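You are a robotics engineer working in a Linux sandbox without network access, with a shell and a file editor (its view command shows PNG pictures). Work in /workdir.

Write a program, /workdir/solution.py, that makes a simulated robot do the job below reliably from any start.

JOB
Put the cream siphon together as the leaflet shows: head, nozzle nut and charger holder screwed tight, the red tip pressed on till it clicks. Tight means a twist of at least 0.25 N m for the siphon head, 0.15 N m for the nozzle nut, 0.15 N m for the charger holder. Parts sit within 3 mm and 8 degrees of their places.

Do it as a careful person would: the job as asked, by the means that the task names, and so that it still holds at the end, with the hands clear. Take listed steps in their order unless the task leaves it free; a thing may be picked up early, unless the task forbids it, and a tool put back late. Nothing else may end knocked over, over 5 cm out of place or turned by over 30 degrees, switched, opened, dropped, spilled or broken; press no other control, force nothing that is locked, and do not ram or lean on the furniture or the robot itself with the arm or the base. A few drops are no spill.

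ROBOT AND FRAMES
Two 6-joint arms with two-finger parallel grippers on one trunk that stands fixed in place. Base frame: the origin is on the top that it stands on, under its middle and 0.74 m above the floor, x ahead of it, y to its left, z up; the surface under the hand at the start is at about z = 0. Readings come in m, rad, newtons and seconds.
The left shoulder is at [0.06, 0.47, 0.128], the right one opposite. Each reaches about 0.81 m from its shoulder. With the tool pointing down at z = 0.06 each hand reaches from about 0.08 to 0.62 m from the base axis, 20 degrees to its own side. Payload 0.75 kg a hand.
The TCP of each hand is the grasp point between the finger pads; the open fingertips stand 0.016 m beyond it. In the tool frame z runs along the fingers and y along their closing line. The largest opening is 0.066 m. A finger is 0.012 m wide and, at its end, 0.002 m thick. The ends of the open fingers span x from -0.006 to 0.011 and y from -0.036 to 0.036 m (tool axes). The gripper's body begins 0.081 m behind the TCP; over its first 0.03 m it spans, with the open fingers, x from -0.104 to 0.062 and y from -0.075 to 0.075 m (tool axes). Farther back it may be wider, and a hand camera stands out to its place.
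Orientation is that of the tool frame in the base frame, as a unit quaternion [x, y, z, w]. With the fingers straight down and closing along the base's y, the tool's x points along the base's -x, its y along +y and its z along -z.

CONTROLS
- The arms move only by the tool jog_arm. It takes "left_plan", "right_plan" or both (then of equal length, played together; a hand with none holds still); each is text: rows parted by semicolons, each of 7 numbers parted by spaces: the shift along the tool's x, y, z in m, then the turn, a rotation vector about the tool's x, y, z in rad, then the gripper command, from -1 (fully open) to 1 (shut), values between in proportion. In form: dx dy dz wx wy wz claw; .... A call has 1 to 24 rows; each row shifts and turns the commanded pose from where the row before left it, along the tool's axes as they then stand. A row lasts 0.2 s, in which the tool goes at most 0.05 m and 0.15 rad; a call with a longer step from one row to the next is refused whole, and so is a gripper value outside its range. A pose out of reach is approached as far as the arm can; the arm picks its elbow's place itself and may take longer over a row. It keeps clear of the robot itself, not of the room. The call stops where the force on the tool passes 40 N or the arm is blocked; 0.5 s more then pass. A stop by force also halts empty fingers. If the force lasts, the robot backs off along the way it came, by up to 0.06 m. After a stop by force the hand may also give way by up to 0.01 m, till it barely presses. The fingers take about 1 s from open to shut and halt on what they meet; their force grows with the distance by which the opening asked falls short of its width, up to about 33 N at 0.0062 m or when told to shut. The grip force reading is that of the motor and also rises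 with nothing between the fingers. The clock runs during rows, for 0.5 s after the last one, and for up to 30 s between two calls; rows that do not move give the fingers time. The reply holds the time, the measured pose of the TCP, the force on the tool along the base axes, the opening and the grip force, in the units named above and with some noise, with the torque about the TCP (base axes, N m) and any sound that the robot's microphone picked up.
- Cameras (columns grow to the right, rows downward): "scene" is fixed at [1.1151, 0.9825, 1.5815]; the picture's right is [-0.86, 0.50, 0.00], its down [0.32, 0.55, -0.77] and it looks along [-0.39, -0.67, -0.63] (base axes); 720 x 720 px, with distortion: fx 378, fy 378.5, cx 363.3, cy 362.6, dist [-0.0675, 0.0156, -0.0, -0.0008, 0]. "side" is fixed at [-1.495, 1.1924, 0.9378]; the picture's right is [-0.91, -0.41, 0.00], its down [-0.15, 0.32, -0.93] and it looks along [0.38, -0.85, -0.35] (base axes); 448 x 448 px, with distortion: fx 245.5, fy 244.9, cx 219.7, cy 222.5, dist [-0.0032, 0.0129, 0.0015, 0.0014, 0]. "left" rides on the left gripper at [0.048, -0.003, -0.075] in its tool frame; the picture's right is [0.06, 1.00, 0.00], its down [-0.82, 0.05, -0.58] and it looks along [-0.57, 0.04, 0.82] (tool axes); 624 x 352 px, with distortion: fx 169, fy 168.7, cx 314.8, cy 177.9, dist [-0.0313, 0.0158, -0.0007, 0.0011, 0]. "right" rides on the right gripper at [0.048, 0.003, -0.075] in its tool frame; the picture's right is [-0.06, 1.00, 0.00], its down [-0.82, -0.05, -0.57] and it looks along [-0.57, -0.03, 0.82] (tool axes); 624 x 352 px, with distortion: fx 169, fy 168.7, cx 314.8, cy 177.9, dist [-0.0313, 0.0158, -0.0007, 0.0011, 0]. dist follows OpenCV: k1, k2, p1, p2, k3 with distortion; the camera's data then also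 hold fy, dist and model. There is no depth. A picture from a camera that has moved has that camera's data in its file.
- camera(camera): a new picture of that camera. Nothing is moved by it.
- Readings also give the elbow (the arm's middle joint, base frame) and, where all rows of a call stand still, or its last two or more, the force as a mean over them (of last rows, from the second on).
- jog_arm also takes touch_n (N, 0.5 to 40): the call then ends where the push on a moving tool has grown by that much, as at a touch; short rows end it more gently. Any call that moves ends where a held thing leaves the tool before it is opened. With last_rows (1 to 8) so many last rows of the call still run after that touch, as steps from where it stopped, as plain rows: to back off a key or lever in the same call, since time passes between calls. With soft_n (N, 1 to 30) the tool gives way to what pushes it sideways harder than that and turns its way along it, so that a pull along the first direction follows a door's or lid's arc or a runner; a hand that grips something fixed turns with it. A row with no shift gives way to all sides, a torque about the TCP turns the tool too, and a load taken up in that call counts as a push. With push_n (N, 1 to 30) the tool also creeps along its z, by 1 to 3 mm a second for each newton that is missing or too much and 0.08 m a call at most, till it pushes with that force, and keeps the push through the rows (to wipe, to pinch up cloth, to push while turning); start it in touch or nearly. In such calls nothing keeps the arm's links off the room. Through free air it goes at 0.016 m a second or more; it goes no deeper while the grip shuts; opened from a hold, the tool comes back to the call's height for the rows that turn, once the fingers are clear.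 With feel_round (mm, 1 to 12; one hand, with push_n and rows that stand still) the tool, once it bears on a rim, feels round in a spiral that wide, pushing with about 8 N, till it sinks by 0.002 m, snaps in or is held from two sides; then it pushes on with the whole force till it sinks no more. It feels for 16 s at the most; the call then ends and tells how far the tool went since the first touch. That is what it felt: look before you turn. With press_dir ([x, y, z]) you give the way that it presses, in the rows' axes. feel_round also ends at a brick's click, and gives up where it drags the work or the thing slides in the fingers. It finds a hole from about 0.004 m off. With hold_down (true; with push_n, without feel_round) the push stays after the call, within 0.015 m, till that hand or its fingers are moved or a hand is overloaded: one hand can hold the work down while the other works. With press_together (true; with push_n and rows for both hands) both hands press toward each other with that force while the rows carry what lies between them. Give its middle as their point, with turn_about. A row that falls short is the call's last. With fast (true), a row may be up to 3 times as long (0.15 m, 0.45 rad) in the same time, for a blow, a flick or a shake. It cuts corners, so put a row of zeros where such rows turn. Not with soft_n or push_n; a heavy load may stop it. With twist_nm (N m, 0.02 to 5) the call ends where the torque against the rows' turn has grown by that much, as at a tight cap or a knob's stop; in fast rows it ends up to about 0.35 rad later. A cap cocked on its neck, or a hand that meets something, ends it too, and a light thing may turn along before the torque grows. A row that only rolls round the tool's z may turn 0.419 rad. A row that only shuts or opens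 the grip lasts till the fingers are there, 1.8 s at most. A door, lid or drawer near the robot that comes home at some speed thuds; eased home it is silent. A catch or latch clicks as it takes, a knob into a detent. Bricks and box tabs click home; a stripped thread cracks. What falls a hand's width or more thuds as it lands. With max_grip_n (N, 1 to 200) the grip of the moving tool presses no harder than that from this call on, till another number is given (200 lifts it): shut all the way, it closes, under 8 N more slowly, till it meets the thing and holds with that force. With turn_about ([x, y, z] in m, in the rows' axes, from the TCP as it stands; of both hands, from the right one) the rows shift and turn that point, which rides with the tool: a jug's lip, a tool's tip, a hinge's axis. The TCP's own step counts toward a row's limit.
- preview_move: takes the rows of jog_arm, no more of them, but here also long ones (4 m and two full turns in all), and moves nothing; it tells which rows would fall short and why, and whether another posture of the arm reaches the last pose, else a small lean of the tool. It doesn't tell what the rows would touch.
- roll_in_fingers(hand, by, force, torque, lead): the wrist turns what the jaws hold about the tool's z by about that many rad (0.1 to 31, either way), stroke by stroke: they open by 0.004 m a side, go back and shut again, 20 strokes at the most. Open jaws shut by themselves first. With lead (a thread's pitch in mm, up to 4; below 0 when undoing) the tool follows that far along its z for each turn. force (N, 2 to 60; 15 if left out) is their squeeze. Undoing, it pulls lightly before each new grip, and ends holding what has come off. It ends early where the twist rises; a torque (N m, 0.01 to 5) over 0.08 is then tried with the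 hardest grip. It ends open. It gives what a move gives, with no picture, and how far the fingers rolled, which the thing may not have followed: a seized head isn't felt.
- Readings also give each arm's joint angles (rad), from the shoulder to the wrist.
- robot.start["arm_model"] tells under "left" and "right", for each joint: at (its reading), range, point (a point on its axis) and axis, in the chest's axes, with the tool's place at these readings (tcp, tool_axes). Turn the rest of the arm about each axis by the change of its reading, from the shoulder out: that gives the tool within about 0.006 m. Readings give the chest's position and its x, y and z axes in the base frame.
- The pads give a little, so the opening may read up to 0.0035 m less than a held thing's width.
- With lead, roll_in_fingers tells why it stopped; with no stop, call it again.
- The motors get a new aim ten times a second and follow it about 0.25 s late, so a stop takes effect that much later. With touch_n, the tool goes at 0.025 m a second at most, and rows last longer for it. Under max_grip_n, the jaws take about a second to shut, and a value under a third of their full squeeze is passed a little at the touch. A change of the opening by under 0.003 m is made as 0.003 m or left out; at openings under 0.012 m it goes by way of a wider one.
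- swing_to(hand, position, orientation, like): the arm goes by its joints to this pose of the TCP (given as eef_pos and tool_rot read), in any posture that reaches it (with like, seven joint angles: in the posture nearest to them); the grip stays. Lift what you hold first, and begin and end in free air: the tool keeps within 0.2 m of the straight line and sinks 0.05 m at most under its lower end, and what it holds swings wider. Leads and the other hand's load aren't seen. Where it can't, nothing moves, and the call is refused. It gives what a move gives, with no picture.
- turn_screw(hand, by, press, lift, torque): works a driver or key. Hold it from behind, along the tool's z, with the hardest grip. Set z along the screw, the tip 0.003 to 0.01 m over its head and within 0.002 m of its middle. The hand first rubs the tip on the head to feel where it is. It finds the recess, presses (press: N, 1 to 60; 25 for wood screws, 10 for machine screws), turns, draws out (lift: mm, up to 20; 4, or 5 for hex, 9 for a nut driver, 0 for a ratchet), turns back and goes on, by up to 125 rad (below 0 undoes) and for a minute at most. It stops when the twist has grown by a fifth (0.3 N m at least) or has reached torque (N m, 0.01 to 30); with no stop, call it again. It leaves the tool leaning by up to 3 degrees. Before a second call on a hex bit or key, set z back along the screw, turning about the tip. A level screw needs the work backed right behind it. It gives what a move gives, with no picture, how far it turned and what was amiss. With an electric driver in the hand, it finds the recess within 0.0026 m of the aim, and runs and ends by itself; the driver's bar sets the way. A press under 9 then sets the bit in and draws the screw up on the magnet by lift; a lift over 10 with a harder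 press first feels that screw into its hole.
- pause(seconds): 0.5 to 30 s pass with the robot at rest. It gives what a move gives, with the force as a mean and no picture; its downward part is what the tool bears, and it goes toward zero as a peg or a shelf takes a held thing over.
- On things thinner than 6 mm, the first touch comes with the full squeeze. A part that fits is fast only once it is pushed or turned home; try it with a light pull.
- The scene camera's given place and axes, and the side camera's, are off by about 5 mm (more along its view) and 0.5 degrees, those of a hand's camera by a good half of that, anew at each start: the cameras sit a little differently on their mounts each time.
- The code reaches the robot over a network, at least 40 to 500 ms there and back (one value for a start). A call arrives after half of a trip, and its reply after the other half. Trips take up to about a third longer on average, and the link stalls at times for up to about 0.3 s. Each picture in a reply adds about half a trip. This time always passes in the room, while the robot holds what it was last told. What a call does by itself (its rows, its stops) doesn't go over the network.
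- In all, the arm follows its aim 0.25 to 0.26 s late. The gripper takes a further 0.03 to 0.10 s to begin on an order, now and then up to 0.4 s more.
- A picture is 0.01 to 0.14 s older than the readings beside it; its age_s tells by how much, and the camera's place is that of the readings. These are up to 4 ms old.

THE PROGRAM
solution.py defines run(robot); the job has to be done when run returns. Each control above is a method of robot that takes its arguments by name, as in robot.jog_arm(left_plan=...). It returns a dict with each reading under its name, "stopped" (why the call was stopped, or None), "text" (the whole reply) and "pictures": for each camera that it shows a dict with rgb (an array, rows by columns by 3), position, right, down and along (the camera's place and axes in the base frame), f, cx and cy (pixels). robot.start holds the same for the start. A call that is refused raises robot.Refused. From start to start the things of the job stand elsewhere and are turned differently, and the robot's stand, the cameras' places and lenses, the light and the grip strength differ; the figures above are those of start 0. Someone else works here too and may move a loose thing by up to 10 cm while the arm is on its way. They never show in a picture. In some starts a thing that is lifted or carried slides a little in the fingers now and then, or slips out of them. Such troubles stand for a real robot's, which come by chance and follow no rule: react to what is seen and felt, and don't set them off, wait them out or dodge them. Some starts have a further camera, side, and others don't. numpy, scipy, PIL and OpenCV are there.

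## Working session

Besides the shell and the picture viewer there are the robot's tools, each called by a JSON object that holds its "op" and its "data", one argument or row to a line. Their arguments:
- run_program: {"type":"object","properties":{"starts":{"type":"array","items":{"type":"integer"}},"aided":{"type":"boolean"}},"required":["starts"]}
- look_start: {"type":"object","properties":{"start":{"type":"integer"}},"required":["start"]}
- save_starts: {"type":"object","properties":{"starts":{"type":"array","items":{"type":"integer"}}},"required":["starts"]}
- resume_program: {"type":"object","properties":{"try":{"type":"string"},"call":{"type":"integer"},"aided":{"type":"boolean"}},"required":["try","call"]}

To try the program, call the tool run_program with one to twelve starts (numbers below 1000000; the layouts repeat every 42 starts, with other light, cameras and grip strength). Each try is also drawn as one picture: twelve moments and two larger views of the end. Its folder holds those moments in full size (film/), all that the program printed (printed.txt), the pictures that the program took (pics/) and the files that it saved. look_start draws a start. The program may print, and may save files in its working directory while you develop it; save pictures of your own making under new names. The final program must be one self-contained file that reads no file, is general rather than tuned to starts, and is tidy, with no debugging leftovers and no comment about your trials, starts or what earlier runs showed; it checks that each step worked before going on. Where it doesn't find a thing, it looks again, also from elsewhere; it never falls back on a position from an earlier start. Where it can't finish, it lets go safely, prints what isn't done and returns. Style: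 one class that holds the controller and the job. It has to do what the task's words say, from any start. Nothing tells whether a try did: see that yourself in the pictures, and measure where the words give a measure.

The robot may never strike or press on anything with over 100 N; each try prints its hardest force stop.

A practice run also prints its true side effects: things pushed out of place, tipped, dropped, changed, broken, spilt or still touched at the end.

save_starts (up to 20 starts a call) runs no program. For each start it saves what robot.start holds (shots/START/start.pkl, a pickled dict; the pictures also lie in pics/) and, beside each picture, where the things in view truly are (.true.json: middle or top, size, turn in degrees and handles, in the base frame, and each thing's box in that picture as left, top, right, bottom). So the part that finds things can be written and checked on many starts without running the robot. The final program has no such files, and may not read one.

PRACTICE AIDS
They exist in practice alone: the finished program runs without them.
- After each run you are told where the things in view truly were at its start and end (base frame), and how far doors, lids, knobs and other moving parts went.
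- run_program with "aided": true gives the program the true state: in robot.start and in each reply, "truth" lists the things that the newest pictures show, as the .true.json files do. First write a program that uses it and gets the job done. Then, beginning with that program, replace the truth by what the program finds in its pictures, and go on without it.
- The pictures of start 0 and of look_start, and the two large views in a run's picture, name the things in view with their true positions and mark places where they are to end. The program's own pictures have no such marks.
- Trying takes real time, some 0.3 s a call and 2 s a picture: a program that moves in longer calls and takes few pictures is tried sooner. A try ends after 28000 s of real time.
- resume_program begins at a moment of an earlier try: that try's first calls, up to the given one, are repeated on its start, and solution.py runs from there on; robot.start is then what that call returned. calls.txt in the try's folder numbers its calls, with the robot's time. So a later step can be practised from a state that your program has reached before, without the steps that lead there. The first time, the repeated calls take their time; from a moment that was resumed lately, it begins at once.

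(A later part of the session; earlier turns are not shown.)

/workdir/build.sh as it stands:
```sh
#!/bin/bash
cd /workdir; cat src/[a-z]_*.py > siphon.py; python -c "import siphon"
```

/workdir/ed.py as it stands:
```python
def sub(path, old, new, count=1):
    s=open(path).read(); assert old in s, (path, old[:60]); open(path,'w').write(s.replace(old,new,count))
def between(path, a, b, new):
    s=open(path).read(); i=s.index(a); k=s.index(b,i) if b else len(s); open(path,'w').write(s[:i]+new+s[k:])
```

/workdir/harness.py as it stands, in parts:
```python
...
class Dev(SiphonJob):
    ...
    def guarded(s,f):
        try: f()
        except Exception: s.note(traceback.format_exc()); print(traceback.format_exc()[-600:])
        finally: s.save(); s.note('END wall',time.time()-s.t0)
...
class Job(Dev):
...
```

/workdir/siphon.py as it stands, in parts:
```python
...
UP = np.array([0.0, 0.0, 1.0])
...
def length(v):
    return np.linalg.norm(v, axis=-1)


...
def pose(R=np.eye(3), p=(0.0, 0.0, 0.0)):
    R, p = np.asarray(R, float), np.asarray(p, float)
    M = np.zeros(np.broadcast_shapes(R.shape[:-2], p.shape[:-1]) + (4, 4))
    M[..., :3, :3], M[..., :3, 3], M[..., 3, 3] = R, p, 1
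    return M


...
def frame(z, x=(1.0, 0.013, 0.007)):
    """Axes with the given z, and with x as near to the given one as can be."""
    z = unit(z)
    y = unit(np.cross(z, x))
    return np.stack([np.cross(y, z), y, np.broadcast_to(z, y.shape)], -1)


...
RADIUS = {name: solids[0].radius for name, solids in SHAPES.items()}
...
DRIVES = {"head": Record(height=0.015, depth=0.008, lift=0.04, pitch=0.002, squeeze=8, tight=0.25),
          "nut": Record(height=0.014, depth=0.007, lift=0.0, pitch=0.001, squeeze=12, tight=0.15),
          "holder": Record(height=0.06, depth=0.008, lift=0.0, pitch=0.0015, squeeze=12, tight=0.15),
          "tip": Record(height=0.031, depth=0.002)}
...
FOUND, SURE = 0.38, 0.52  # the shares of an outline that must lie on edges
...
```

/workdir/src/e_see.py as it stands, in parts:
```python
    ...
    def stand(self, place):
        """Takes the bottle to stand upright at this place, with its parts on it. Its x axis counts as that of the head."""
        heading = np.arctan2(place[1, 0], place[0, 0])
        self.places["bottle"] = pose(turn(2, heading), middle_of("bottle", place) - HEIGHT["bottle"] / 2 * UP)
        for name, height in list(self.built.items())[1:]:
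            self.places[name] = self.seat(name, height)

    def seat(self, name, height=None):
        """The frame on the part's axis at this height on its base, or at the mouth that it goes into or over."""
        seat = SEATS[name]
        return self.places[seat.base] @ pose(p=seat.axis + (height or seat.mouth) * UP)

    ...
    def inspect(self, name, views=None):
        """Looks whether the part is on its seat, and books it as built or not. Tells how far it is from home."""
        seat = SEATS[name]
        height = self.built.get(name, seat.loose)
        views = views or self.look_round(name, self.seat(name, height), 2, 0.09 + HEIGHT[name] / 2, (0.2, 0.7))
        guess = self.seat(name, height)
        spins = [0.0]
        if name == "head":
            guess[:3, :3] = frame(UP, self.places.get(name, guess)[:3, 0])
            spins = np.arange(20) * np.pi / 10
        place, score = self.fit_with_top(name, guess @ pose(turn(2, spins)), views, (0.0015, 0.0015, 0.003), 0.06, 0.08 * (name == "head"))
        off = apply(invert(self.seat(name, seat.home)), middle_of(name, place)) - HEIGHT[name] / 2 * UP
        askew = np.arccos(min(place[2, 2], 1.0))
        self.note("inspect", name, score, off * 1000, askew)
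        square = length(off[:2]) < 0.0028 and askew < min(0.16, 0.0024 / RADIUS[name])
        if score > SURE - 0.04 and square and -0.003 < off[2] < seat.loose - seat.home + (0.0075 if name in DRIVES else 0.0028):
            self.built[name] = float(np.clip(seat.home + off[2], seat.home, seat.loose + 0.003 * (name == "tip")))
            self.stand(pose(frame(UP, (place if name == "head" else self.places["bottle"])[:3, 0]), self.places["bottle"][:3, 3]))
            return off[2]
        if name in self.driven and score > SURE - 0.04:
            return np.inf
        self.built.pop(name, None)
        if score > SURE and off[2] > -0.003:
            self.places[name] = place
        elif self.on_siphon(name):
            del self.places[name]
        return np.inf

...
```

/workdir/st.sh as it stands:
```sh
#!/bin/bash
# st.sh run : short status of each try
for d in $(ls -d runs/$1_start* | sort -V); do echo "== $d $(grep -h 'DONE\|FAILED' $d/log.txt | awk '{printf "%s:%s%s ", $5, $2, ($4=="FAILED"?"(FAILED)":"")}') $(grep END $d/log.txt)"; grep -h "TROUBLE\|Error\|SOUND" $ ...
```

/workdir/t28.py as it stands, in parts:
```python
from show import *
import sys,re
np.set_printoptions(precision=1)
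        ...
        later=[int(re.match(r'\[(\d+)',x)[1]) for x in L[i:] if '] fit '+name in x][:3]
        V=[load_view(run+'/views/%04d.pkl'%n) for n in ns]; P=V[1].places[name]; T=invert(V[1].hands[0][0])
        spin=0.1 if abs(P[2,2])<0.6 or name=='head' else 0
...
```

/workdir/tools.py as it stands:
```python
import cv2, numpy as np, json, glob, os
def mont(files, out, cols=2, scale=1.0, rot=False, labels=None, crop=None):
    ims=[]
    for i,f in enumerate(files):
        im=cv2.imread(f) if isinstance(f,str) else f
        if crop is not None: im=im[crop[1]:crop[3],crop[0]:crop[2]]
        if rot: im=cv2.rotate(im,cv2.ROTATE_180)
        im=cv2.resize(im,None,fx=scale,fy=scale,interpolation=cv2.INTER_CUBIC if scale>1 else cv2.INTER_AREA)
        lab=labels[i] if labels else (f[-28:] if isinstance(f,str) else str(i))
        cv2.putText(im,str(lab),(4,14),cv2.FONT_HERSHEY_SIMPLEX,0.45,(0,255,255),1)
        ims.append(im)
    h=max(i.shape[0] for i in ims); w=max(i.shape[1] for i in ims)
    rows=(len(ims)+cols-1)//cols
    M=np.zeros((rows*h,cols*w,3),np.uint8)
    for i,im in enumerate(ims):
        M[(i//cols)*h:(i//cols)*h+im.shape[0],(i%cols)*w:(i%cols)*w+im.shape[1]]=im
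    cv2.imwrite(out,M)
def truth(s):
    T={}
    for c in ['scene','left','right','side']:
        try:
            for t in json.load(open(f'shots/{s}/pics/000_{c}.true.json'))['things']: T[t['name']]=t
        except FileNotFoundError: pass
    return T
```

```bash
cd /workdir && cat > /tmp/e2.py <<'EOF'
import sys; sys.path.insert(0,'/workdir')
from ed import *
e='src/e_see.py'
between(e,'        square = length(off[:2])','        self.built.pop(name, None)','''        sits = length(off[:2]) < 0.0028 and askew < min(0.16, 0.0024 / RADIUS[name])
        sits &= -0.003 < off[2] < seat.loose - seat.home + (0.0075 if name in DRIVES else 0.0028)
        if score > SURE - 0.04 and (sits or name in self.driven):
            self.built[name] = float(np.clip(seat.home + off[2], seat.home, seat.loose + 0.003 * (name == "tip")))
            self.stand(pose(frame(UP, (place if name == "head" else self.places["bottle"])[:3, 0]), self.places["bottle"][:3, 3]))
            return off[2] if sits else np.inf
''')
sub('t28.py',"        V=[load_view","        if not all(os.path.exists(run+'/views/%04d.pkl'%n) for n in ns+[later[0]-1,later[-1]-1]) or len(ns)<2: continue\n        V=[load_view")
sub('t28.py',"import sys,re","import sys,re,os")
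EOF
python /tmp/e2.py && ./build.sh && python t28.py 022; cat > dev_solution.py <<'EOF'
import sys; sys.path.insert(0,'/workdir')
from harness import *
def run(robot):
    j=Job(robot); j.tag='survey'; j.guarded(j.run)
EOF
cp dev_solution.py solution.py; df -h /workdir | tail -1; du -sh runs; free -m
```

```text
022_start1 gas true-1.8 one-0.0 two0.2 | hea true0.8 one-0.1 two0.3 | pis true1.6 one8.6 two9.2 | nut true-7.5 one0.0 two0.2
022_start2 gas true-1.1 one0.1 two0.2 | hea true-0.7 one-0.8 two0.0 | pis true-3.7 one0.7 two0.3 | nut true-1.3 one0.4 two0.2 | cha true-0.9 one-0.1 two-0.2 | hol true-2.5 one-0.0 two0.0 | tip true-3.3 one-0.1 two0.1
022_start3 gas true0.9 one0.1 two0.2 | hea true-0.4 one-0.0 two-0.0 | pis true-3.2 one-1.4 two-1.6 | nut true-0.2 one0.5 two-0.2 | cha true-1.4 one-0.3 two-0.3 | hol true-0.7 one-0.0 two0.0 | tip true-1.7 one-0.1 two0.1
022_start4 gas true-1.5 one-0.0 two0.1 | gas true0.6 one0.1 two0.1 | hea true-1.1 one-0.0 two0.0 | pis true-5.3 one0.5 two0.1 | nut true-2.3 one2.2 two1.7 | cha true-2.7 one0.3 two0.4 | hol true-2.8 one0.0 two-0.0 | tip true-0.3 one0.0 two0.1
/dev/vda        252G  3.8G   78G   5% /
2.0G	runs
               total        used        free      shared  buff/cache   available
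Mem:            3984         444        3132          13         638        3540
Swap:              0           0           0
```

{"op": "run_program", "data": {
  "starts": [1,5,6,7,8,9,10,11,12,13,14,15],
  "aided": true
}}

```text
start 1: the program ran to its end; ended at 1201 s after 815 calls; force stops 0; side effects: none; picture: runs/024_start1/film.png
truly, at the start (base frame, m): siphon bottle middle [0.384, 0.072, 0.08], turned -73.0 degrees; head gasket middle [0.178, 0.285, 0.011], turned -144.0 degrees; valve piston middle [0.209, 0.176, 0.023], turned -135.0 degrees; gas charger middle [0.517, -0.172, 0.042], turned 103.0 degrees; siphon head middle [0.227, 0.064, 0.033], turned -158.0 degrees; nozzle nut middle [0.293, 0.003, 0.021], turned 155.0 degrees; charger holder middle [0.357, -0.126, 0.023], turned 51.0 degrees; tulip tip middle [0.24, 0.187, 0.019], turned 103.0 degrees; siphon parts board middle [0.35, 0.045, 0.014], turned -82.0 degrees; siphon leaflet middle [0.606, 0.084, 0.133], turned -82.0 degrees; green staff t-shirt middle [0.354, 0.501, 0.04], its own corners (two of the hem, then the upper outer ends) [[0.431, 0.402, 0.002], [0.233, 0.501, 0.002], [0.241, 0.485, 0.019], [0.406, 0.509, 0.001]], the middle of its top edge [0.274, 0.547, 0.011], 14% lying open
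truly, at the end (base frame, m): siphon bottle middle [0.182, -0.095, 0.07], turned -127.0 degrees; head gasket middle [0.181, -0.096, 0.138], turned 23.0 degrees; siphon head middle [0.188, -0.104, 0.151], turned 125.0 degrees; nozzle nut middle [0.191, -0.109, 0.182], turned 108.0 degrees; charger holder middle [0.173, -0.082, 0.197], turned -142.0 degrees; tulip tip middle [0.191, -0.108, 0.206], turned 15.0 degrees; green staff t-shirt middle [0.354, 0.501, 0.04], its own corners (two of the hem, then the upper outer ends) [[0.431, 0.402, 0.002], [0.233, 0.501, 0.002], [0.241, 0.485, 0.019], [0.406, 0.509, 0.001]], the middle of its top edge [0.274, 0.547, 0.011], 14% lying open
The siphon is put together.

start 5: the program ran to its end; ended at 1695 s after 1015 calls; force stops 0; side effects: none; picture: runs/024_start5/film.png
truly, at the start (base frame, m): siphon bottle middle [0.322, -0.179, 0.08], turned 72.0 degrees; head gasket middle [0.337, 0.184, 0.016], turned -83.0 degrees; valve piston middle [0.282, 0.288, 0.023], turned -54.0 degrees; gas charger middle [0.356, -0.039, 0.042], turned 110.0 degrees; siphon head middle [0.179, 0.053, 0.033], turned -70.0 degrees; nozzle nut middle [0.29, -0.096, 0.022], turned -86.0 degrees; charger holder middle [0.487, -0.003, 0.013], turned 5.0 degrees; tulip tip middle [0.157, -0.12, 0.009], turned -36.0 degrees; siphon parts board middle [0.317, 0.062, 0.014], turned -83.0 degrees; siphon leaflet middle [0.587, 0.092, 0.133], turned -85.0 degrees
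truly, at the end (base frame, m): siphon bottle middle [0.265, 0.101, 0.08], turned -160.0 degrees; gas charger middle [0.271, 0.086, 0.202], turned 119.0 degrees; siphon head middle [0.261, 0.11, 0.161], turned -66.0 degrees; nozzle nut middle [0.258, 0.115, 0.192], turned -64.0 degrees; charger holder middle [0.487, -0.003, 0.013], turned 5.0 degrees; tulip tip middle [0.157, -0.12, 0.009], turned -36.0 degrees; green staff t-shirt middle [0.336, 0.525, 0.04], its own corners (two of the hem, then the upper outer ends) [[0.41, 0.424, 0.002], [0.216, 0.53, 0.002], [0.223, 0.513, 0.019], [0.388, 0.532, 0.001]], the middle of its top edge [0.258, 0.573, 0.011], 14% lying open
holder: no hand can take the holder and bring it to its place
holder: no hand can take the holder and bring it to its place
holder: no hand can take the holder and bring it to its place
holder: no hand can take the holder and bring it to its place
holder: the holder is not where it lay
holder: no hand can take the holder and bring it to its place
holder: no hand can take the holder and bring it to its place
Not done: holder, tip

start 6: the program ran to its end; ended at 1571 s after 941 calls; force stops 0; side effects: none; picture: runs/024_start6/film.png
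truly, at the start (base frame, m): siphon bottle middle [0.366, -0.108, 0.08], turned -79.0 degrees; head gasket middle [0.15, -0.071, 0.011], turned -53.0 degrees; valve piston middle [0.293, 0.08, 0.023], turned -20.0 degrees; gas charger middle [0.437, -0.252, 0.042], turned 85.0 degrees; siphon head middle [0.216, 0.219, 0.031], turned -6.0 degrees; nozzle nut middle [0.255, -0.273, 0.021], turned 87.0 degrees; charger holder middle [0.338, -0.202, 0.023], turned 15.0 degrees; tulip tip middle [0.249, -0.127, 0.019], turned -106.0 degrees; siphon parts board middle [0.304, -0.043, 0.014], turned -91.0 degrees; siphon leaflet middle [0.567, -0.082, 0.133], turned -91.0 degrees; green staff t-shirt middle [0.371, 0.41, 0.04], its own corners (two of the hem, then the upper outer ends) [[0.434, 0.301, 0.002], [0.252, 0.427, 0.002], [0.257, 0.41, 0.019], [0.424, 0.411, 0.001]], the middle of its top edge [0.299, 0.466, 0.011], 14% lying open
truly, at the end (base frame, m): siphon bottle middle [0.315, -0.086, 0.08], turned -72.0 degrees; gas charger middle [0.309, -0.101, 0.202], turned 131.0 degrees; siphon head middle [0.318, -0.077, 0.161], turned -109.0 degrees; nozzle nut middle [0.32, -0.071, 0.192], turned -178.0 degrees; charger holder middle [0.309, -0.102, 0.207], turned -72.0 degrees; tulip tip middle [0.32, -0.071, 0.216], turned 73.0 degrees; green staff t-shirt middle [0.371, 0.41, 0.04], its own corners (two of the hem, then the upper outer ends) [[0.434, 0.301, 0.002], [0.252, 0.427, 0.002], [0.257, 0.41, 0.019], [0.424, 0.411, 0.001]], the middle of its top edge [0.299, 0.466, 0.011], 14% lying open
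truly, parts that move: grounds drawer slides from 0 (shut) to 75 (open) mm: 0 at the start, 0 to 0 on the way, 0 at the end
holder: no hand can take the holder and bring it to its place
holder: no hand can take the holder and bring it to its place
The siphon is put together.

start 7: the program ran to its end; ended at 1705 s after 944 calls; force stops 0; side effects: none; picture: runs/024_start7/film.png
truly, at the start (base frame, m): siphon bottle middle [0.325, -0.011, 0.08], turned 134.0 degrees; head gasket middle [0.159, 0.133, 0.016], turned 60.0 degrees; valve piston middle [0.196, 0.258, 0.013], turned 55.0 degrees; gas charger middle [0.297, -0.122, 0.042], turned 64.0 degrees; siphon head middle [0.323, 0.18, 0.033], turned 44.0 degrees; nozzle nut middle [0.196, -0.081, 0.022], turned -99.0 degrees; charger holder middle [0.425, -0.23, 0.024], turned 52.0 degrees; tulip tip middle [0.214, 0.02, 0.019], turned 70.0 degrees; siphon parts board middle [0.299, -0.019, 0.014], turned -87.0 degrees; siphon leaflet middle [0.558, 0.012, 0.133], turned -87.0 degrees; green staff t-shirt middle [0.324, 0.453, 0.04], its own corners (two of the hem, then the upper outer ends) [[0.394, 0.349, 0.002], [0.204, 0.462, 0.002], [0.21, 0.446, 0.019], [0.376, 0.458, 0.001]], the middle of its top edge [0.248, 0.505, 0.011], 14% lying open
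truly, at the end (base frame, m): siphon bottle middle [0.196, -0.157, 0.08], turned 97.0 degrees; head gasket middle [0.196, -0.158, 0.148], turned 110.0 degrees; siphon head middle [0.203, -0.15, 0.161], turned -129.0 degrees; nozzle nut middle [0.206, -0.145, 0.192], turned -13.0 degrees; charger holder middle [0.186, -0.17, 0.207], turned -40.0 degrees; tulip tip middle [0.206, -0.145, 0.216], turned 110.0 degrees; green staff t-shirt middle [0.324, 0.453, 0.04], its own corners (two of the hem, then the upper outer ends) [[0.394, 0.349, 0.002], [0.204, 0.462, 0.002], [0.21, 0.446, 0.019], [0.376, 0.458, 0.001]], the middle of its top edge [0.248, 0.505, 0.011], 14% lying open
truly, parts that move: label printer cover turns from 0 (shut) to 100 (open) degrees: -0 at the start, -0 to -0 on the way, -0 at the end
piston: the piston does not sit right
The siphon is put together.

start 8: the program ran to its end; ended at 1959 s after 1242 calls; force stops 1, the hardest at 40 N; side effects: none; picture: runs/024_start8/film.png
truly, at the start (base frame, m): siphon bottle middle [0.414, 0.038, 0.08], turned -13.0 degrees; head gasket middle [0.344, 0.263, 0.016], turned 142.0 degrees; valve piston middle [0.2, 0.025, 0.013], turned 140.0 degrees; gas charger middle [0.418, 0.169, 0.042], turned -98.0 degrees; siphon head middle [0.301, -0.053, 0.033], turned -106.0 degrees; nozzle nut middle [0.318, 0.167, 0.021], turned -24.0 degrees; charger holder middle [0.369, -0.134, 0.023], turned -66.0 degrees; tulip tip middle [0.206, -0.03, 0.013], turned -127.0 degrees; siphon parts board middle [0.347, 0.072, 0.014], turned -83.0 degrees; siphon leaflet middle [0.611, 0.087, 0.133], turned -86.0 degrees
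truly, at the end (base frame, m): siphon bottle middle [0.143, 0.057, 0.035], turned -76.0 degrees; head gasket middle [0.079, 0.038, 0.03], turned -60.0 degrees; valve piston middle [0.2, 0.022, 0.013], turned 140.0 degrees; gas charger middle [0.418, 0.168, 0.042], turned -98.0 degrees; siphon head middle [0.063, 0.042, 0.037], turned -70.0 degrees; nozzle nut middle [0.318, 0.167, 0.021], turned -24.0 degrees; charger holder middle [0.369, -0.134, 0.023], turned -66.0 degrees; tulip tip middle [0.205, -0.03, 0.013], turned -130.0 degrees; green staff t-shirt middle [0.351, 0.529, 0.04], its own corners (two of the hem, then the upper outer ends) [[0.429, 0.43, 0.002], [0.231, 0.53, 0.002], [0.239, 0.514, 0.019], [0.404, 0.537, 0.001]], the middle of its top edge [0.272, 0.575, 0.011], 14% lying open
piston: the right arm was stopped on its way
piston: the bottle is not where it stood
piston: the bottle is nowhere to be seen
piston: the bottle is nowhere to be seen
piston: the bottle is nowhere to be seen
piston: the bottle is nowhere to be seen
piston: the bottle is nowhere to be seen
Not done: piston, nut, charger, holder, tip

start 9: the program ran to its end; ended at 1114 s after 736 calls; force stops 0; side effects: none; picture: runs/024_start9/film.png
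truly, at the start (base frame, m): siphon bottle middle [0.308, 0.035, 0.08], turned -103.0 degrees; head gasket middle [0.16, 0.297, 0.011], turned -54.0 degrees; valve piston middle [0.282, 0.153, 0.023], turned 138.0 degrees; gas charger middle [0.33, -0.042, 0.042], turned 90.0 degrees; siphon head middle [0.396, 0.17, 0.033], turned 19.0 degrees; nozzle nut middle [0.238, -0.257, 0.011], turned 101.0 degrees; charger holder middle [0.372, -0.234, 0.013], turned -76.0 degrees; tulip tip middle [0.224, -0.052, 0.019], turned -39.0 degrees; siphon parts board middle [0.308, 0.038, 0.014], turned -88.0 degrees; siphon leaflet middle [0.571, 0.152, 0.133], turned -85.0 degrees; green staff t-shirt middle [0.353, 0.493, 0.04], its own corners (two of the hem, then the upper outer ends) [[0.421, 0.388, 0.002], [0.233, 0.505, 0.002], [0.239, 0.488, 0.019], [0.406, 0.497, 0.001]], the middle of its top edge [0.278, 0.546, 0.011], 14% lying open
truly, at the end (base frame, m): siphon bottle middle [0.204, 0.075, 0.08], turned -157.0 degrees; head gasket middle [0.204, 0.076, 0.147], turned 24.0 degrees; valve piston middle [0.293, 0.071, 0.015], turned 9.0 degrees; siphon head middle [0.199, 0.084, 0.161], turned -62.0 degrees; nozzle nut middle [0.197, 0.089, 0.192], turned 148.0 degrees; charger holder middle [0.212, 0.061, 0.207], turned -126.0 degrees; tulip tip middle [0.197, 0.09, 0.216], turned -178.0 degrees; green staff t-shirt middle [0.353, 0.493, 0.04], its own corners (two of the hem, then the upper outer ends) [[0.421, 0.388, 0.002], [0.233, 0.505, 0.002], [0.239, 0.488, 0.019], [0.406, 0.497, 0.001]], the middle of its top edge [0.278, 0.546, 0.011], 14% lying open
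The siphon is put together.

start 10: the program ran to its end; ended at 1517 s after 954 calls; force stops 0; side effects: none; picture: runs/024_start10/film.png
truly, at the start (base frame, m): siphon bottle middle [0.245, -0.088, 0.08], turned -81.0 degrees; head gasket middle [0.186, 0.14, 0.016], turned 90.0 degrees; valve piston middle [0.263, 0.107, 0.023], turned 167.0 degrees; gas charger middle [0.394, -0.05, 0.042], turned 82.0 degrees; siphon head middle [0.37, 0.131, 0.033], turned 0.0 degrees; nozzle nut middle [0.131, 0.108, 0.022], turned -105.0 degrees; charger holder middle [0.351, 0.018, 0.024], turned 151.0 degrees; tulip tip middle [0.179, -0.229, 0.019], turned 32.0 degrees; siphon leaflet middle [0.521, 0.01, 0.133], turned -91.0 degrees; siphon parts board middle [0.256, -0.032, 0.014], turned -91.0 degrees; green staff t-shirt middle [0.324, 0.387, 0.04], its own corners (two of the hem, then the upper outer ends) [[0.388, 0.279, 0.002], [0.205, 0.405, 0.002], [0.211, 0.388, 0.019], [0.377, 0.389, 0.001]], the middle of its top edge [0.252, 0.444, 0.011], 14% lying open; label roll middle [0.744, 0.242, 0.189], turned 89.0 degrees; coffee filter bag middle [0.74, 0.009, 0.168], turned 101.0 degrees
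truly, at the end (base frame, m): siphon bottle middle [0.189, -0.073, 0.08], turned -81.0 degrees; siphon head middle [0.189, -0.062, 0.161], turned -89.0 degrees; nozzle nut middle [0.189, -0.057, 0.192], turned 20.0 degrees; charger holder middle [0.189, -0.089, 0.207], turned -126.0 degrees; tulip tip middle [0.189, -0.057, 0.216], turned 129.0 degrees; green staff t-shirt middle [0.324, 0.387, 0.04], its own corners (two of the hem, then the upper outer ends) [[0.388, 0.279, 0.002], [0.205, 0.405, 0.002], [0.211, 0.388, 0.019], [0.377, 0.389, 0.001]], the middle of its top edge [0.252, 0.444, 0.011], 14% lying open
truly, parts that move: label printer cover turns from 0 (shut) to 100 (open) degrees: -0 at the start, -0 to -0 on the way, -0 at the end; print key of the label printer slides from 0 (shut) to 3 (open) mm: -0 at the start, -0 to -0 on the way, -0 at the end; mill crank turns from 0 (shut) to 360 (open) degrees: 0 at the start, 0 to 0 on the way, 0 at the end; dripper valve turns from 0 (shut) to 90 (open) degrees: 0 at the start, 0 to 0 on the way, 0 at the end
holder: the holder does not go onto its seat
The siphon is put together.

start 11: the program ran to its end; ended at 2211 s after 1016 calls; force stops 0; side effects: none; picture: runs/024_start11/film.png
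truly, at the start (base frame, m): siphon bottle middle [0.327, -0.126, 0.08], turned 72.0 degrees; head gasket middle [0.177, 0.212, 0.016], turned 10.0 degrees; valve piston middle [0.309, 0.118, 0.023], turned 176.0 degrees; gas charger middle [0.269, -0.208, 0.042], turned 19.0 degrees; siphon head middle [0.306, 0.178, 0.033], turned 170.0 degrees; nozzle nut middle [0.132, 0.136, 0.022], turned 29.0 degrees; charger holder middle [0.33, 0.016, 0.024], turned 118.0 degrees; tulip tip middle [0.205, 0.104, 0.019], turned -19.0 degrees; siphon leaflet middle [0.494, -0.034, 0.133], turned -101.0 degrees; siphon parts board middle [0.242, 0.015, 0.014], turned -101.0 degrees; green staff t-shirt middle [0.371, 0.451, 0.04], its own corners (two of the hem, then the upper outer ends) [[0.415, 0.333, 0.002], [0.256, 0.488, 0.002], [0.259, 0.47, 0.019], [0.423, 0.443, 0.001]], the middle of its top edge [0.309, 0.518, 0.011], 14% lying open; coffee filter bag middle [0.716, 0.007, 0.168], turned 91.0 degrees
truly, at the end (base frame, m): siphon bottle middle [0.164, -0.067, 0.08], turned 48.0 degrees; head gasket middle [0.163, -0.07, 0.152], turned 173.0 degrees; valve piston middle [0.309, 0.118, 0.023], turned 176.0 degrees; gas charger middle [0.269, -0.208, 0.042], turned 19.0 degrees; siphon head middle [0.306, 0.178, 0.033], turned 170.0 degrees; nozzle nut middle [0.137, 0.133, 0.021], turned -34.0 degrees; charger holder middle [0.33, 0.018, 0.023], turned 105.0 degrees; tulip tip middle [0.207, 0.107, 0.019], turned 58.0 degrees; green staff t-shirt middle [0.371, 0.451, 0.04], its own corners (two of the hem, then the upper outer ends) [[0.415, 0.333, 0.002], [0.256, 0.488, 0.002], [0.259, 0.47, 0.019], [0.423, 0.443, 0.001]], the middle of its top edge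 [0.309, 0.518, 0.011], 14% lying open
truly, parts that move: second seaming roll slides from 0 (shut) to 13 (open) mm: -0 at the start, -0 to -0 on the way, -0 at the end
gasket: the gasket does not sit right
gasket: the bottle is not where it stood
gasket: the gasket is nowhere to be seen
gasket: the gasket is nowhere to be seen
gasket: the gasket is nowhere to be seen
gasket: the gasket is nowhere to be seen
gasket: the gasket is nowhere to be seen
Not done: gasket, head, piston, nut, charger, holder, tip

start 12: the program ran to its end; ended at 1179 s after 805 calls; force stops 0; side effects: none; picture: runs/024_start12/film.png
truly, at the start (base frame, m): siphon bottle middle [0.162, -0.247, 0.07], turned -166.0 degrees; head gasket middle [0.106, 0.0, 0.016], turned -20.0 degrees; valve piston middle [0.193, 0.11, 0.023], turned 19.0 degrees; gas charger middle [0.265, -0.003, 0.042], turned 55.0 degrees; siphon head middle [0.131, 0.295, 0.028], turned -74.0 degrees; nozzle nut middle [0.114, 0.071, 0.022], turned 149.0 degrees; charger holder middle [0.192, -0.061, 0.024], turned -55.0 degrees; tulip tip middle [0.251, 0.164, 0.019], turned 67.0 degrees; siphon parts board middle [0.233, 0.032, 0.014], turned -104.0 degrees; siphon leaflet middle [0.486, -0.044, 0.133], turned -103.0 degrees; coffee filter bag middle [0.71, -0.012, 0.168], turned 88.0 degrees
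truly, at the end (base frame, m): siphon bottle middle [0.19, -0.18, 0.08], turned -155.0 degrees; siphon head middle [0.184, -0.189, 0.161], turned 55.0 degrees; nozzle nut middle [0.181, -0.193, 0.192], turned -169.0 degrees; charger holder middle [0.199, -0.167, 0.207], turned -42.0 degrees; tulip tip middle [0.181, -0.193, 0.216], turned -93.0 degrees; green staff t-shirt middle [0.384, 0.445, 0.04], its own corners (two of the hem, then the upper outer ends) [[0.423, 0.326, 0.002], [0.271, 0.487, 0.002], [0.273, 0.47, 0.019], [0.436, 0.435, 0.001]], the middle of its top edge [0.325, 0.516, 0.011], 14% lying open
truly, parts that move: second seaming roll slides from 0 (shut) to 13 (open) mm: -0 at the start, -0 to -0 on the way, -0 at the end; seaming head turns from 0 (shut) to 360 (open) degrees: 0 at the start, 0 to 0 on the way, 0 at the end; grounds drawer slides from 0 (shut) to 75 (open) mm: 0 at the start, 0 to 0 on the way, 0 at the end; label printer cover turns from 0 (shut) to 100 (open) degrees: -0 at the start, -0 to -0 on the way, -0 at the end; mill crank turns from 0 (shut) to 360 (open) degrees: 0 at the start, 0 to 0 on the way, 0 at the end
The siphon is put together.

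start 13: the program ran to its end; ended at 1237 s after 716 calls; force stops 7, the hardest at 45 N; side effects: none; picture: runs/024_start13/film.png
truly, at the start (base frame, m): siphon bottle middle [0.379, -0.142, 0.08], turned -94.0 degrees; head gasket middle [0.224, -0.145, 0.016], turned 35.0 degrees; valve piston middle [0.166, -0.241, 0.023], turned 131.0 degrees; gas charger middle [0.244, -0.37, 0.032], turned 26.0 degrees; siphon head middle [0.24, 0.181, 0.029], turned -157.0 degrees; nozzle nut middle [0.165, -0.155, 0.021], turned 89.0 degrees; charger holder middle [0.365, -0.065, 0.023], turned -53.0 degrees; tulip tip middle [0.132, -0.332, 0.018], turned -122.0 degrees; siphon parts board middle [0.274, -0.089, 0.014], turned -93.0 degrees; siphon leaflet middle [0.54, -0.121, 0.133], turned -92.0 degrees; green staff t-shirt middle [0.341, 0.365, 0.04], its own corners (two of the hem, then the upper outer ends) [[0.402, 0.255, 0.002], [0.223, 0.385, 0.002], [0.228, 0.368, 0.019], [0.394, 0.365, 0.001]], the middle of its top edge [0.271, 0.423, 0.011], 14% lying open
truly, at the end (base frame, m): siphon bottle middle [0.189, -0.056, 0.08], turned -66.0 degrees; valve piston middle [0.186, -0.071, 0.181], turned -155.0 degrees; gas charger middle [0.244, -0.37, 0.032], turned 26.0 degrees; siphon head middle [0.187, -0.065, 0.161], turned 77.0 degrees; nozzle nut middle [0.164, -0.154, 0.021], turned 88.0 degrees; charger holder middle [0.364, -0.064, 0.023], turned -53.0 degrees; tulip tip middle [0.131, -0.331, 0.018], turned -120.0 degrees; green staff t-shirt middle [0.341, 0.365, 0.04], its own corners (two of the hem, then the upper outer ends) [[0.402, 0.255, 0.002], [0.223, 0.385, 0.002], [0.228, 0.368, 0.019], [0.394,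 0.365, 0.001]], the middle of its top edge [0.271, 0.423, 0.011], 14% lying open; siphon parts board middle [0.274, -0.088, 0.014], turned -93.0 degrees
truly, parts that move: grounds drawer slides from 0 (shut) to 75 (open) mm: 0 at the start, 0 to 0 on the way, 0 at the end
bottle: the bottle slipped out of the right hand
nut: the right arm was stopped on its way
nut: the right arm was stopped on its way
nut: the right arm was stopped on its way
nut: the right arm was stopped on its way
nut: the right arm was stopped on its way
nut: the right arm was stopped on its way
nut: the right arm was stopped on its way
Not done: nut, charger, holder, tip

start 14: the program ran to its end; ended at 1967 s after 1041 calls; force stops 0; side effects: none; picture: runs/024_start14/film.png
truly, at the start (base frame, m): siphon bottle middle [0.323, -0.229, 0.07], turned 2.0 degrees; head gasket middle [0.174, 0.279, 0.016], turned 105.0 degrees; valve piston middle [0.246, 0.039, 0.023], turned -102.0 degrees; gas charger middle [0.406, 0.006, 0.042], turned 34.0 degrees; siphon head middle [0.291, 0.259, 0.033], turned -22.0 degrees; nozzle nut middle [0.201, 0.099, 0.021], turned 83.0 degrees; charger holder middle [0.452, -0.071, 0.023], turned 162.0 degrees; tulip tip middle [0.158, 0.102, 0.013], turned 152.0 degrees; siphon parts board middle [0.311, 0.052, 0.014], turned -88.0 degrees; siphon leaflet middle [0.586, 0.171, 0.133], turned -88.0 degrees
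truly, at the end (base frame, m): siphon bottle middle [0.222, -0.093, 0.08], turned 16.0 degrees; siphon head middle [0.228, -0.101, 0.161], turned 125.0 degrees; nozzle nut middle [0.231, -0.106, 0.192], turned 105.0 degrees; charger holder middle [0.213, -0.08, 0.207], turned -70.0 degrees; tulip tip middle [0.231, -0.106, 0.216], turned 75.0 degrees; green staff t-shirt middle [0.353, 0.536, 0.04], its own corners (two of the hem, then the upper outer ends) [[0.422, 0.431, 0.002], [0.233, 0.546, 0.002], [0.239, 0.529, 0.019], [0.405, 0.54, 0.001]], the middle of its top edge [0.277, 0.588, 0.011], 14% lying open
gasket: the gasket does not sit right
tip: the right arm was stopped on its way
tip: the right hand missed the tip
tip: the right arm was stopped on its way
tip: the right hand missed the tip
The siphon is put together.

start 15: the program ran to its end; ended at 1208 s after 805 calls; force stops 0; side effects: none; picture: runs/024_start15/film.png
truly, at the start (base frame, m): siphon bottle middle [0.224, -0.336, 0.07], turned 42.0 degrees; head gasket middle [0.2, 0.104, 0.016], turned -60.0 degrees; valve piston middle [0.126, -0.153, 0.023], turned 14.0 degrees; gas charger middle [0.278, 0.018, 0.042], turned -38.0 degrees; siphon head middle [0.418, 0.107, 0.033], turned 38.0 degrees; nozzle nut middle [0.178, -0.046, 0.022], turned -46.0 degrees; charger holder middle [0.363, -0.063, 0.024], turned 22.0 degrees; tulip tip middle [0.173, 0.034, 0.019], turned 104.0 degrees; green staff t-shirt middle [0.454, 0.366, 0.04], its own corners (two of the hem, then the upper outer ends) [[0.491, 0.246, 0.002], [0.341, 0.409, 0.002], [0.343, 0.391, 0.019], [0.505, 0.355, 0.001]], the middle of its top edge [0.396, 0.437, 0.011], 14% lying open
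truly, at the end (base frame, m): siphon bottle middle [0.248, -0.104, 0.08], turned 57.0 degrees; head gasket middle [0.249, -0.104, 0.148], turned 147.0 degrees; siphon head middle [0.242, -0.096, 0.161], turned -49.0 degrees; nozzle nut middle [0.238, -0.092, 0.192], turned 27.0 degrees; charger holder middle [0.259, -0.116, 0.207], turned -85.0 degrees; tulip tip middle [0.238, -0.092, 0.216], turned 68.0 degrees; green staff t-shirt middle [0.454, 0.366, 0.04], its own corners (two of the hem, then the upper outer ends) [[0.491, 0.246, 0.002], [0.341, 0.409, 0.002], [0.343, 0.391, 0.019], [0.505, 0.355, 0.001]], the middle of its top edge [0.396, 0.437, 0.011], 14% lying open
The siphon is put together.
```

```bash
cd /workdir; ./st.sh 024 8; grep -v "settle" runs/024_start9/log.txt | awk '/CHECKPOINT before_piston/,/CHECKPOINT on_nut/' | cut -c1-220
```

```text
== runs/024_start1 bottle:156s gasket:232s head:438s piston:592s nut:798s charger:875s holder:1070s tip:1201s  [815 1201s cpu61] END wall 3365
[801 1172s cpu61] SOUND heard: snap
== runs/024_start5 bottle:167s gasket:254s head:681s piston:800s nut:1043s charger:1124s holder:1695s(FAILED)  [1015 1695s cpu84] END wall 4564
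[763 1133s cpu50] TROUBLE no hand can take the holder and bring it to its place
[783 1187s cpu55] TROUBLE no hand can take the holder and bring it to its place
[850 1327s cpu63] TROUBLE no hand can take the holder and bring it to its place
[869 1379s cpu67] TROUBLE no hand can take the holder and bring it to its place
[889 1430s cpu71] TROUBLE the holder is not where it lay
[995 1641s cpu80] TROUBLE no hand can take the holder and bring it to its place
[1014 1690s cpu84] TROUBLE no hand can take the holder and bring it to its place
== runs/024_start6 bottle:156s gasket:256s head:488s piston:641s nut:912s charger:990s holder:1428s tip:1571s  [941 1571s cpu71] END wall 4754
[636 1004s cpu48] TROUBLE no hand can take the holder and bring it to its place
[656 1060s cpu53] TROUBLE no hand can take the holder and bring it to its place
[926 1538s cpu71] SOUND heard: snap
== runs/024_start7 bottle:169s gasket:270s head:525s piston:903s nut:1186s charger:1260s holder:1547s tip:1705s  [944 1705s cpu70] END wall 4840
[351 636s cpu36] SOUND heard: thud, thud
[352 638s cpu36] SOUND heard: thud
[354 638s cpu36] TROUBLE the piston does not sit right
[927 1662s cpu69] SOUND heard: snap
== runs/024_start8 bottle:144s gasket:231s head:527s piston:1959s(FAILED)  [1242 1959s cpu95] END wall 4362
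[415 576s cpu35] TROUBLE the right arm was stopped on its way
[437 628s cpu38] SOUND heard: thud
[441 636s cpu39] TROUBLE the bottle is not where it stood
[644 987s cpu56] TROUBLE the bottle is nowhere to be seen
[782 1211s cpu65] TROUBLE the bottle is nowhere to be seen
[920 1434s cpu73] TROUBLE the bottle is nowhere to be seen
[1104 1736s cpu87] TROUBLE the bottle is nowhere to be seen
[1242 1959s cpu95] TROUBLE the bottle is nowhere to be seen
== runs/024_start9 bottle:143s gasket:214s head:422s piston:506s nut:675s charger:745s holder:956s tip:1114s  [736 1114s cpu58] END wall 3340
[322 495s cpu37] SOUND heard: thud
[721 1085s cpu57] SOUND heard: snap
== runs/024_start10 bottle:153s gasket:234s head:442s piston:556s nut:801s charger:894s holder:1354s tip:1517s  [954 1517s cpu73] END wall 5188
[697 1044s cpu57] TROUBLE the holder does not go onto its seat
[937 1476s cpu72] SOUND heard: snap
== runs/024_start11 bottle:183s gasket:2211s(FAILED)  [1016 2211s cpu82] END wall 4050
[137 275s cpu19] TROUBLE the gasket does not sit right
[167 352s cpu21] TROUBLE the bottle is not where it stood
[375 815s cpu36] TROUBLE the gasket is nowhere to be seen
[523 1136s cpu46] TROUBLE the gasket is nowhere to be seen
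[674 1468s cpu56] TROUBLE the gasket is nowhere to be seen
[868 1891s cpu72] TROUBLE the gasket is nowhere to be seen
[1016 2211s cpu82] TROUBLE the gasket is nowhere to be seen
== runs/024_start12 bottle:139s gasket:219s head:429s piston:506s nut:746s charger:835s holder:1024s tip:1179s  [805 1179s cpu59] END wall 3748
[788 1144s cpu58] SOUND heard: snap
== runs/024_start13 bottle:255s gasket:329s head:546s piston:610s nut:1237s(FAILED)  [716 1237s cpu75] END wall 2789
[60 113s cpu15] TROUBLE the bottle slipped out of the right hand
[409 642s cpu38] TROUBLE the right arm was stopped on its way
[447 724s cpu42] TROUBLE the right arm was stopped on its way
[527 871s cpu53] TROUBLE the right arm was stopped on its way
[559 930s cpu57] TROUBLE the right arm was stopped on its way
[593 995s cpu61] TROUBLE the right arm was stopped on its way
[675 1153s cpu70] TROUBLE the right arm was stopped on its way
[713 1231s cpu75] TROUBLE the right arm was stopped on its way
== runs/024_start14 bottle:170s gasket:348s head:586s piston:685s nut:937s charger:1033s holder:1305s tip:1967s  [1041 1967s cpu76] END wall 5519
[123 237s cpu17] TROUBLE the gasket does not sit right
[810 1455s cpu54] TROUBLE the right arm was stopped on its way
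[855 1561s cpu59] TROUBLE the right hand missed the tip
[944 1748s cpu65] TROUBLE the right arm was stopped on its way
[980 1829s cpu70] TROUBLE the right hand missed the tip
[1026 1932s cpu75] SOUND heard: snap
== runs/024_start15 bottle:146s gasket:233s head:420s piston:542s nut:797s charger:866s holder:1073s tip:1208s  [805 1208s cpu63] END wall 3725
[789 1172s cpu62] SOUND heard: snap
[257 422s cpu33] CHECKPOINT before_piston 257
[261 430s cpu33]    match piston [0.2818 0.1539 0.    ] [(0.77, 1.0), (0.36, -1.0), (0.34, -0.1)]
[261 430s cpu33] grasp piston left cost 1.216 tilt -0.2 [0.87 0.28 1.72 0.1  1.24 0.88]
[264 434s cpu33] refit piston 0.6036 [ 0.2663  0.3681 -0.5861]
[266 435s cpu33] refit piston 0.6543 [-0.0704  0.0763 -0.112 ]
[269 440s cpu33] width piston 0.0109
[270 442s cpu33] bring 0.7762 [1.15 0.19 1.28 0.13 1.7  1.41]
[275 451s cpu34] fit piston 0.5827 [1.6192 2.2027 2.5872] top 0.6439 [-0.2928  1.6716  0.22  ] eye [-2.7983  0.3197  1.4859] first
[275 451s cpu34] offset [ 1.0683 -1.9193 34.327 ] [ 0.0024 -0.0164]
[278 455s cpu34] lowered 10 True [-1.6731  0.142  11.0664]
[280 455s cpu35] fit piston 0.5692 [2.6966 1.3911 5.1003] top 0.6451 [ 0.0631 -0.3227 -0.5586] eye [-3.582  -0.1632  1.4216] 
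[280 455s cpu35] offset [-2.8546 -7.1477 17.5021] [-0.3112 -0.1136]
[281 459s cpu35] lowered 10 True [-0.2707 -0.731  10.7359]
[283 459s cpu35] fit piston 0.5676 [-1.3982 -0.6039  0.7122] top 0.6576 [-0.6056 -0.1284 -0.2352] eye [-3.3672 -0.0447  0.671 ] first
[283 459s cpu35] offset [ 0.0718  1.8331 11.9347] [0.0744 0.0351]
[290 468s cpu35] lowered 3 True [ 0.1139 -0.0032  3.812 ]
[292 468s cpu36] fit piston 0.6017 [-0.7265  0.0548 -1.3233] top 0.6632 [ 0.3556  0.1331 -0.4707] eye [-2.7878  0.2142  0.0158] 
[292 468s cpu36] offset [1.4324 1.8941 3.0083] [0.1152 0.0141]
[298 475s cpu36] lowered 3 True [-0.3052  0.1467  2.2859]
[300 475s cpu36] fit piston 0.6088 [-1.4871 -1.203  -0.6078] top 0.6489 [-0.0239 -0.0672 -0.4342] eye [-2.8664  0.0562 -0.4029] first
[300 475s cpu36] offset [0.1878 2.873  2.2599] [ 0.0827 -0.0114]
[304 480s cpu36] lowered 3 True [ 0.094  -0.252   2.8829]
[306 480s cpu36] fit piston 0.6152 [ 3.4918  1.31   -0.0804] top 0.6626 [-0.0099 -0.1005 -0.3252] eye [-3.4445 -0.21   -0.347 ] 
[306 480s cpu36] offset [-1.5522 -7.0834  3.6345] [-0.2352 -0.1276]
[310 484s cpu37] lowered 10 True [-0.3268 -0.0763 11.0156]
[311 485s cpu37]    sink [-0.0512 -0.5647  9.0318] 0.0243 4.5 [0.7, -1.0, 2.7]
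[312 486s cpu37]    sink [ 0.605  -0.4064  4.3563] 0 4.5 [0.0, 0.8, 1.9]
[313 487s cpu37]    sink [0.7791 0.4257 2.3213] 0 4.5 [0.4, -0.6, 2.4]
[314 488s cpu37]    sink [-0.2957  0.1838 -0.1893] 0 4.5 [0.7, -0.9, 3.7]
[315 489s cpu37]    sink [-0.9708  0.74   -0.8616] 1.992 4.5 [4.3, -2.6, 12.9]
[316 489s cpu37]    sink [-1.2145 -0.1956 -3.3872] 1.203 4.5 [3.4, -4.0, 8.6]
[317 490s cpu37]    sink [ 1.0538 -0.466  -9.4533] 0 4.5 [3.9, -3.3, 6.1]
[318 491s cpu37]    sink [ -0.0321  -0.3985 -12.7107] 0 4.5 [2.4, -2.9, 6.6]
[319 492s cpu37]    sink [ -0.2088   0.3322 -12.7328] 2.967 4.5 [0.6, 0.7, 6.2]
[320 493s cpu37]    sink [ -0.7289   0.6853 -12.7346] 5.964 4.5 [2.8, -1.0, 10.8]
[321 494s cpu37] sunk 12.73
[322 495s cpu37] SOUND heard: thud
[325 497s cpu37] fit piston 0.5337 [-1.1938  2.3908  0.131 ] top 0.6795 [-0.4439  1.0931  1.0603] eye [-4.0835  0.0645  1.1   ] first
[325 497s cpu37] inspect piston 0.5337 [ 1.4901 -0.356  -0.9293] 0.05048
[325 497s cpu37]    truth ('piston', [0.293, 0.07, 0.015], 9.0, 81, [0.006, 0.025]) ('bottle', [0.203, 0.076, 0.08], -157.0, 0, [0.01, 0.15])
[328 506s cpu37] DONE piston ('bottle', [0.203, 0.076, 0.08], -157.0, 0, [0.01, 0.15]) ('piston', [0.293, 0.07, 0.015], 9.0, 81, [0.006, 0.025])
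[328 506s cpu37] CHECKPOINT before_nut 328
[333 518s cpu37]    match nut [ 0.2387 -0.2577  0.    ] [(0.52, 0.0), (0.59, 0.0), (0.47, 0.1), (0.34, 0.0)]
[333 518s cpu37] grasp nut right cost 1.859 tilt 0.95 [0.67 0.33 1.88 0.2  1.49 0.35]
[336 524s cpu37] refit nut 0.6342 [ 0.1356  0.7676 -1.2079]
[338 525s cpu38] refit nut 0.6369 [ 0.0005  0.1708 -0.6789]
[340 528s cpu38] width nut 0.0221
[341 530s cpu38] bring 1.115 [ 1.19  0.26  1.47  0.71  0.7  -1.01]
[347 540s cpu38] fit nut 0.5718 [-0.5442 -0.9336  0.4078] top 0.5339 [ 0.3814 -1.8873 -0.3793] eye [-0.3452 -0.7048 -0.1906] first
[347 540s cpu38] offset [-0.0855  3.4069 27.4234] [0.0153 0.077 ]
[348 542s cpu38] lowered 10 True [ 0.6116 -1.0068 10.8916]
[350 542s cpu39] fit nut 0.571 [-0.3707 -1.5936  0.2149] top 0.5412 [-0.0444 -0.8787  0.036 ] eye [-0.3769 -1.2833  0.126 ] first
[350 542s cpu39] offset [ 0.0354 -1.3349 11.3369] [-0.0266 -0.0265]
[352 545s cpu39] lowered 3 True [-0.3305  0.182   2.9795]
[354 545s cpu39] fit nut 0.6397 [ 0.4816  1.3312 -0.1113] top 0.5569 [ 0.0142  0.5753 -0.1521] eye [-0.3578 -1.0004 -0.4263] first
[354 545s cpu39] offset [-0.0602 -0.319   3.6358] [0.027  0.0203]
[355 547s cpu39]    sink [ 0.8604 -1.8564 -0.0829] 0 8.207 [3.7, 8.0, 0.1]
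[356 548s cpu39]    sink [ 0.0281  0.1845 -3.9446] 0 8.207 [3.8, 7.5, 0.4]
[357 549s cpu39]    sink [ 0.5006  0.5387 -4.7582] 1.78 8.207 [-0.4, 0.2, 1.8]
[358 550s cpu39]    sink [-0.047   0.4418 -8.2175] 0 8.207 [-3.3, -5.9, -2.3]
[359 550s cpu39]    sink [ 0.4625 -0.792  -8.6249] 2.389 8.207 [0.6, 0.9, 2.7]
[360 551s cpu39]    sink [  0.1355  -0.3957 -10.9907] 1.84 8.207 [0.3, 0.3, 3.4]
[361 552s cpu39]    sink [ -0.6429   0.8009 -14.504 ] 0 8.207 [1.1, 1.8, 2.9]
[362 553s cpu39]    sink [ -0.3922   0.0889 -15.4773] 1.036 8.207 [1.9, 1.6, 3.4]
[363 554s cpu39]    sink [ -0.1683  -0.3476 -15.5673] 2.424 8.207 [1.0, 0.9, 3.1]
[363 554s cpu39] sunk 15.57
[367 557s cpu40] fit nut 0.6483 [ 0.7327 -0.4931  1.1471] top 0.5813 [ 0.845  -0.6568  0.4619] eye [-0.299  -1.7939  0.1396] first
[367 557s cpu40] inspect nut 0.6483 [ 0.1981 -0.1104  3.6852] 0.03442
[367 557s cpu40]    truth ('nut', [0.194, 0.089, 0.195], 155.0, 0, [0.178, 0.212]) ('bottle', [0.204, 0.076, 0.08], -158.0, 0, [0.01, 0.15])
[367 557s cpu40] CHECKPOINT on_nut 367
```

```bash
cd /workdir && cat t21.py show.py; ls runs/024_start9/views | tr '\n' ' '
```

```text
"""t21.py run n1 n2 ... : close views round the head"""
from show import *
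import sys
ims=[]
for n in sys.argv[3:]:
    v=load_view('%s/views/%04d.pkl'%(sys.argv[1],int(n))); P={k:p for k,p in v.places.items() if p[2,3]>0.1 or k=='bottle'}; P.update(getattr(v,'held',{}))
    ims.append(draw(v,P,centre=apply(v.places['bottle'],[0,0,float(sys.argv[2])]),half=float(os.environ.get("HALF",0.055)),size=380,text='%d %s'%(v.n,v.hand)))
mont(ims,'v/a.png',cols=5,labels=['']*99)
from harness import *
import glob
from tools import mont
def loadjob(run,cp):
    j=Dev.__new__(Dev); j.__dict__.update(pickle.load(open(f'{run}/cp_{cp}.pkl','rb'))); j.note=lambda *w:print(*[fmt(x) for x in w]); return j
def views_of(run,j=None,tag=None):
    V=[pickle.load(open(f,'rb')) for f in sorted(glob.glob(run+'/views/*.pkl'))]
    V=[revive(v) for v in V if tag is None or v.tag==tag]
    if j: [j.place_view(v) for v in V]
    return V
def draw(v,parts,screens={},size=300,pad=1.6,centre=None,half=None,text=''):
    cols=visible_outline(v,parts,screens,1.5); uv=project(v.lens,v.camera,cols[0])
    if centre is not None:
        c=project(v.lens,v.camera,np.array(centre)); h=half/length(centre-v.camera[:3,3])*169
    elif len(uv)<3: return np.zeros((size,size,3),np.uint8)
    else: c=(uv.min(0)+uv.max(0))/2; h=max(np.ptp(uv,axis=0).max()*pad/2,15)
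    k=size/2/h; at=centre if centre is not None else cols[0].mean(0)
    up=project(v.lens,v.camera,at+UP*0.001)-project(v.lens,v.camera,at); a=np.arctan2(up[0],-up[1]); R=np.array([[np.cos(a),np.sin(a)],[-np.sin(a),np.cos(a)]])*k
    im=cv2.warpAffine(v.rgb[...,::-1].copy(),np.c_[R,size/2-R@c],(size,size),flags=cv2.INTER_CUBIC); im=np.clip(255*(im/255.)**0.75,0,255).astype(np.uint8)
    for u,f in zip(uv,cols[4]): cv2.circle(im,tuple(np.round((size/2+R@(u-c))*8).astype(int)),5,(0,255,0) if f else (255,255,0),-1,cv2.LINE_AA,3)
    cv2.putText(im,text,(3,size-5),0,0.4,(255,255,255),1)
    return im
def cal(n):
    j=loadjob('cal',n); return j,views_of(j.run_dir,j,'survey')
0003.pkl 0005.pkl 0007.pkl 0009.pkl 0011.pkl 0013.pkl 0015.pkl 0017.pkl 0019.pkl 0021.pkl 0023.pkl 0026.pkl 0028.pkl 0030.pkl 0032.pkl 0034.pkl 0036.pkl 0038.pkl 0040.pkl 0042.pkl 0044.pkl 0046.pkl 0049.pkl 0051.pkl 0054.pkl 0056.pkl 0077.pkl 0079.pkl 0083.pkl 0086.pkl 0089.pkl 0091.pkl 0098.pkl 0099.pkl 0100.pkl 0102.pkl 0103.pkl 0111.pkl 0112.pkl 0118.pkl 0119.pkl 0125.pkl 0128.pkl 0131.pkl 0133.pkl 0140.pkl 0141.pkl 0142.pkl 0146.pkl 0147.pkl 0157.pkl 0158.pkl 0167.pkl 0168.pkl 0173.pkl 0174.pkl 0185.pkl 0186.pkl 0192.pkl 0194.pkl 0201.pkl 0204.pkl 0213.pkl 0215.pkl 0223.pkl 0225.pkl 0234.pkl 0236.pkl 0253.pkl 0255.pkl 0259.pkl 0261.pkl 0264.pkl 0266.pkl 0273.pkl 0274.pkl 0275.pkl 0279.pkl 0280.pkl 0282.pkl 0283.pkl 0291.pkl 0292.pkl 0299.pkl 0300.pkl 0305.pkl 0306.pkl 0324.pkl 0325.pkl 0330.pkl 0333.pkl 0336.pkl 0338.pkl 0345.pkl 0346.pkl 0347.pkl 0349.pkl 0350.pkl 0353.pkl 0354.pkl 0366.pkl 0367.pkl 0372.pkl 0375.pkl 0384.pkl 0386.pkl 0394.pkl 0401.pkl 0410.pkl 0432.pkl 0435.pkl 0439.pkl 0442.pkl 0445.pkl 0448.pkl 0457.pkl 0458.pkl 0459.pkl 0461.pkl 0462.pkl 0470.pkl 0471.pkl 0482.pkl 0483.pkl 0488.pkl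 0490.pkl 0493.pkl 0495.pkl 0510.pkl 0511.pkl 0512.pkl 0516.pkl 0517.pkl 0527.pkl 0528.pkl 0535.pkl 0536.pkl 0556.pkl 0557.pkl 0562.pkl 0565.pkl 0573.pkl 0575.pkl 0582.pkl 0591.pkl 0598.pkl 0605.pkl 0629.pkl 0632.pkl 0635.pkl 0637.pkl 0640.pkl 0642.pkl 0644.pkl 0646.pkl 0649.pkl 0653.pkl 0655.pkl 0664.pkl 0665.pkl 0666.pkl 0669.pkl 0670.pkl 0675.pkl 0676.pkl 0685.pkl 0686.pkl 0697.pkl 0698.pkl 0703.pkl 0706.pkl 0711.pkl 0713.pkl 0733.pkl 0735.pkl 
```

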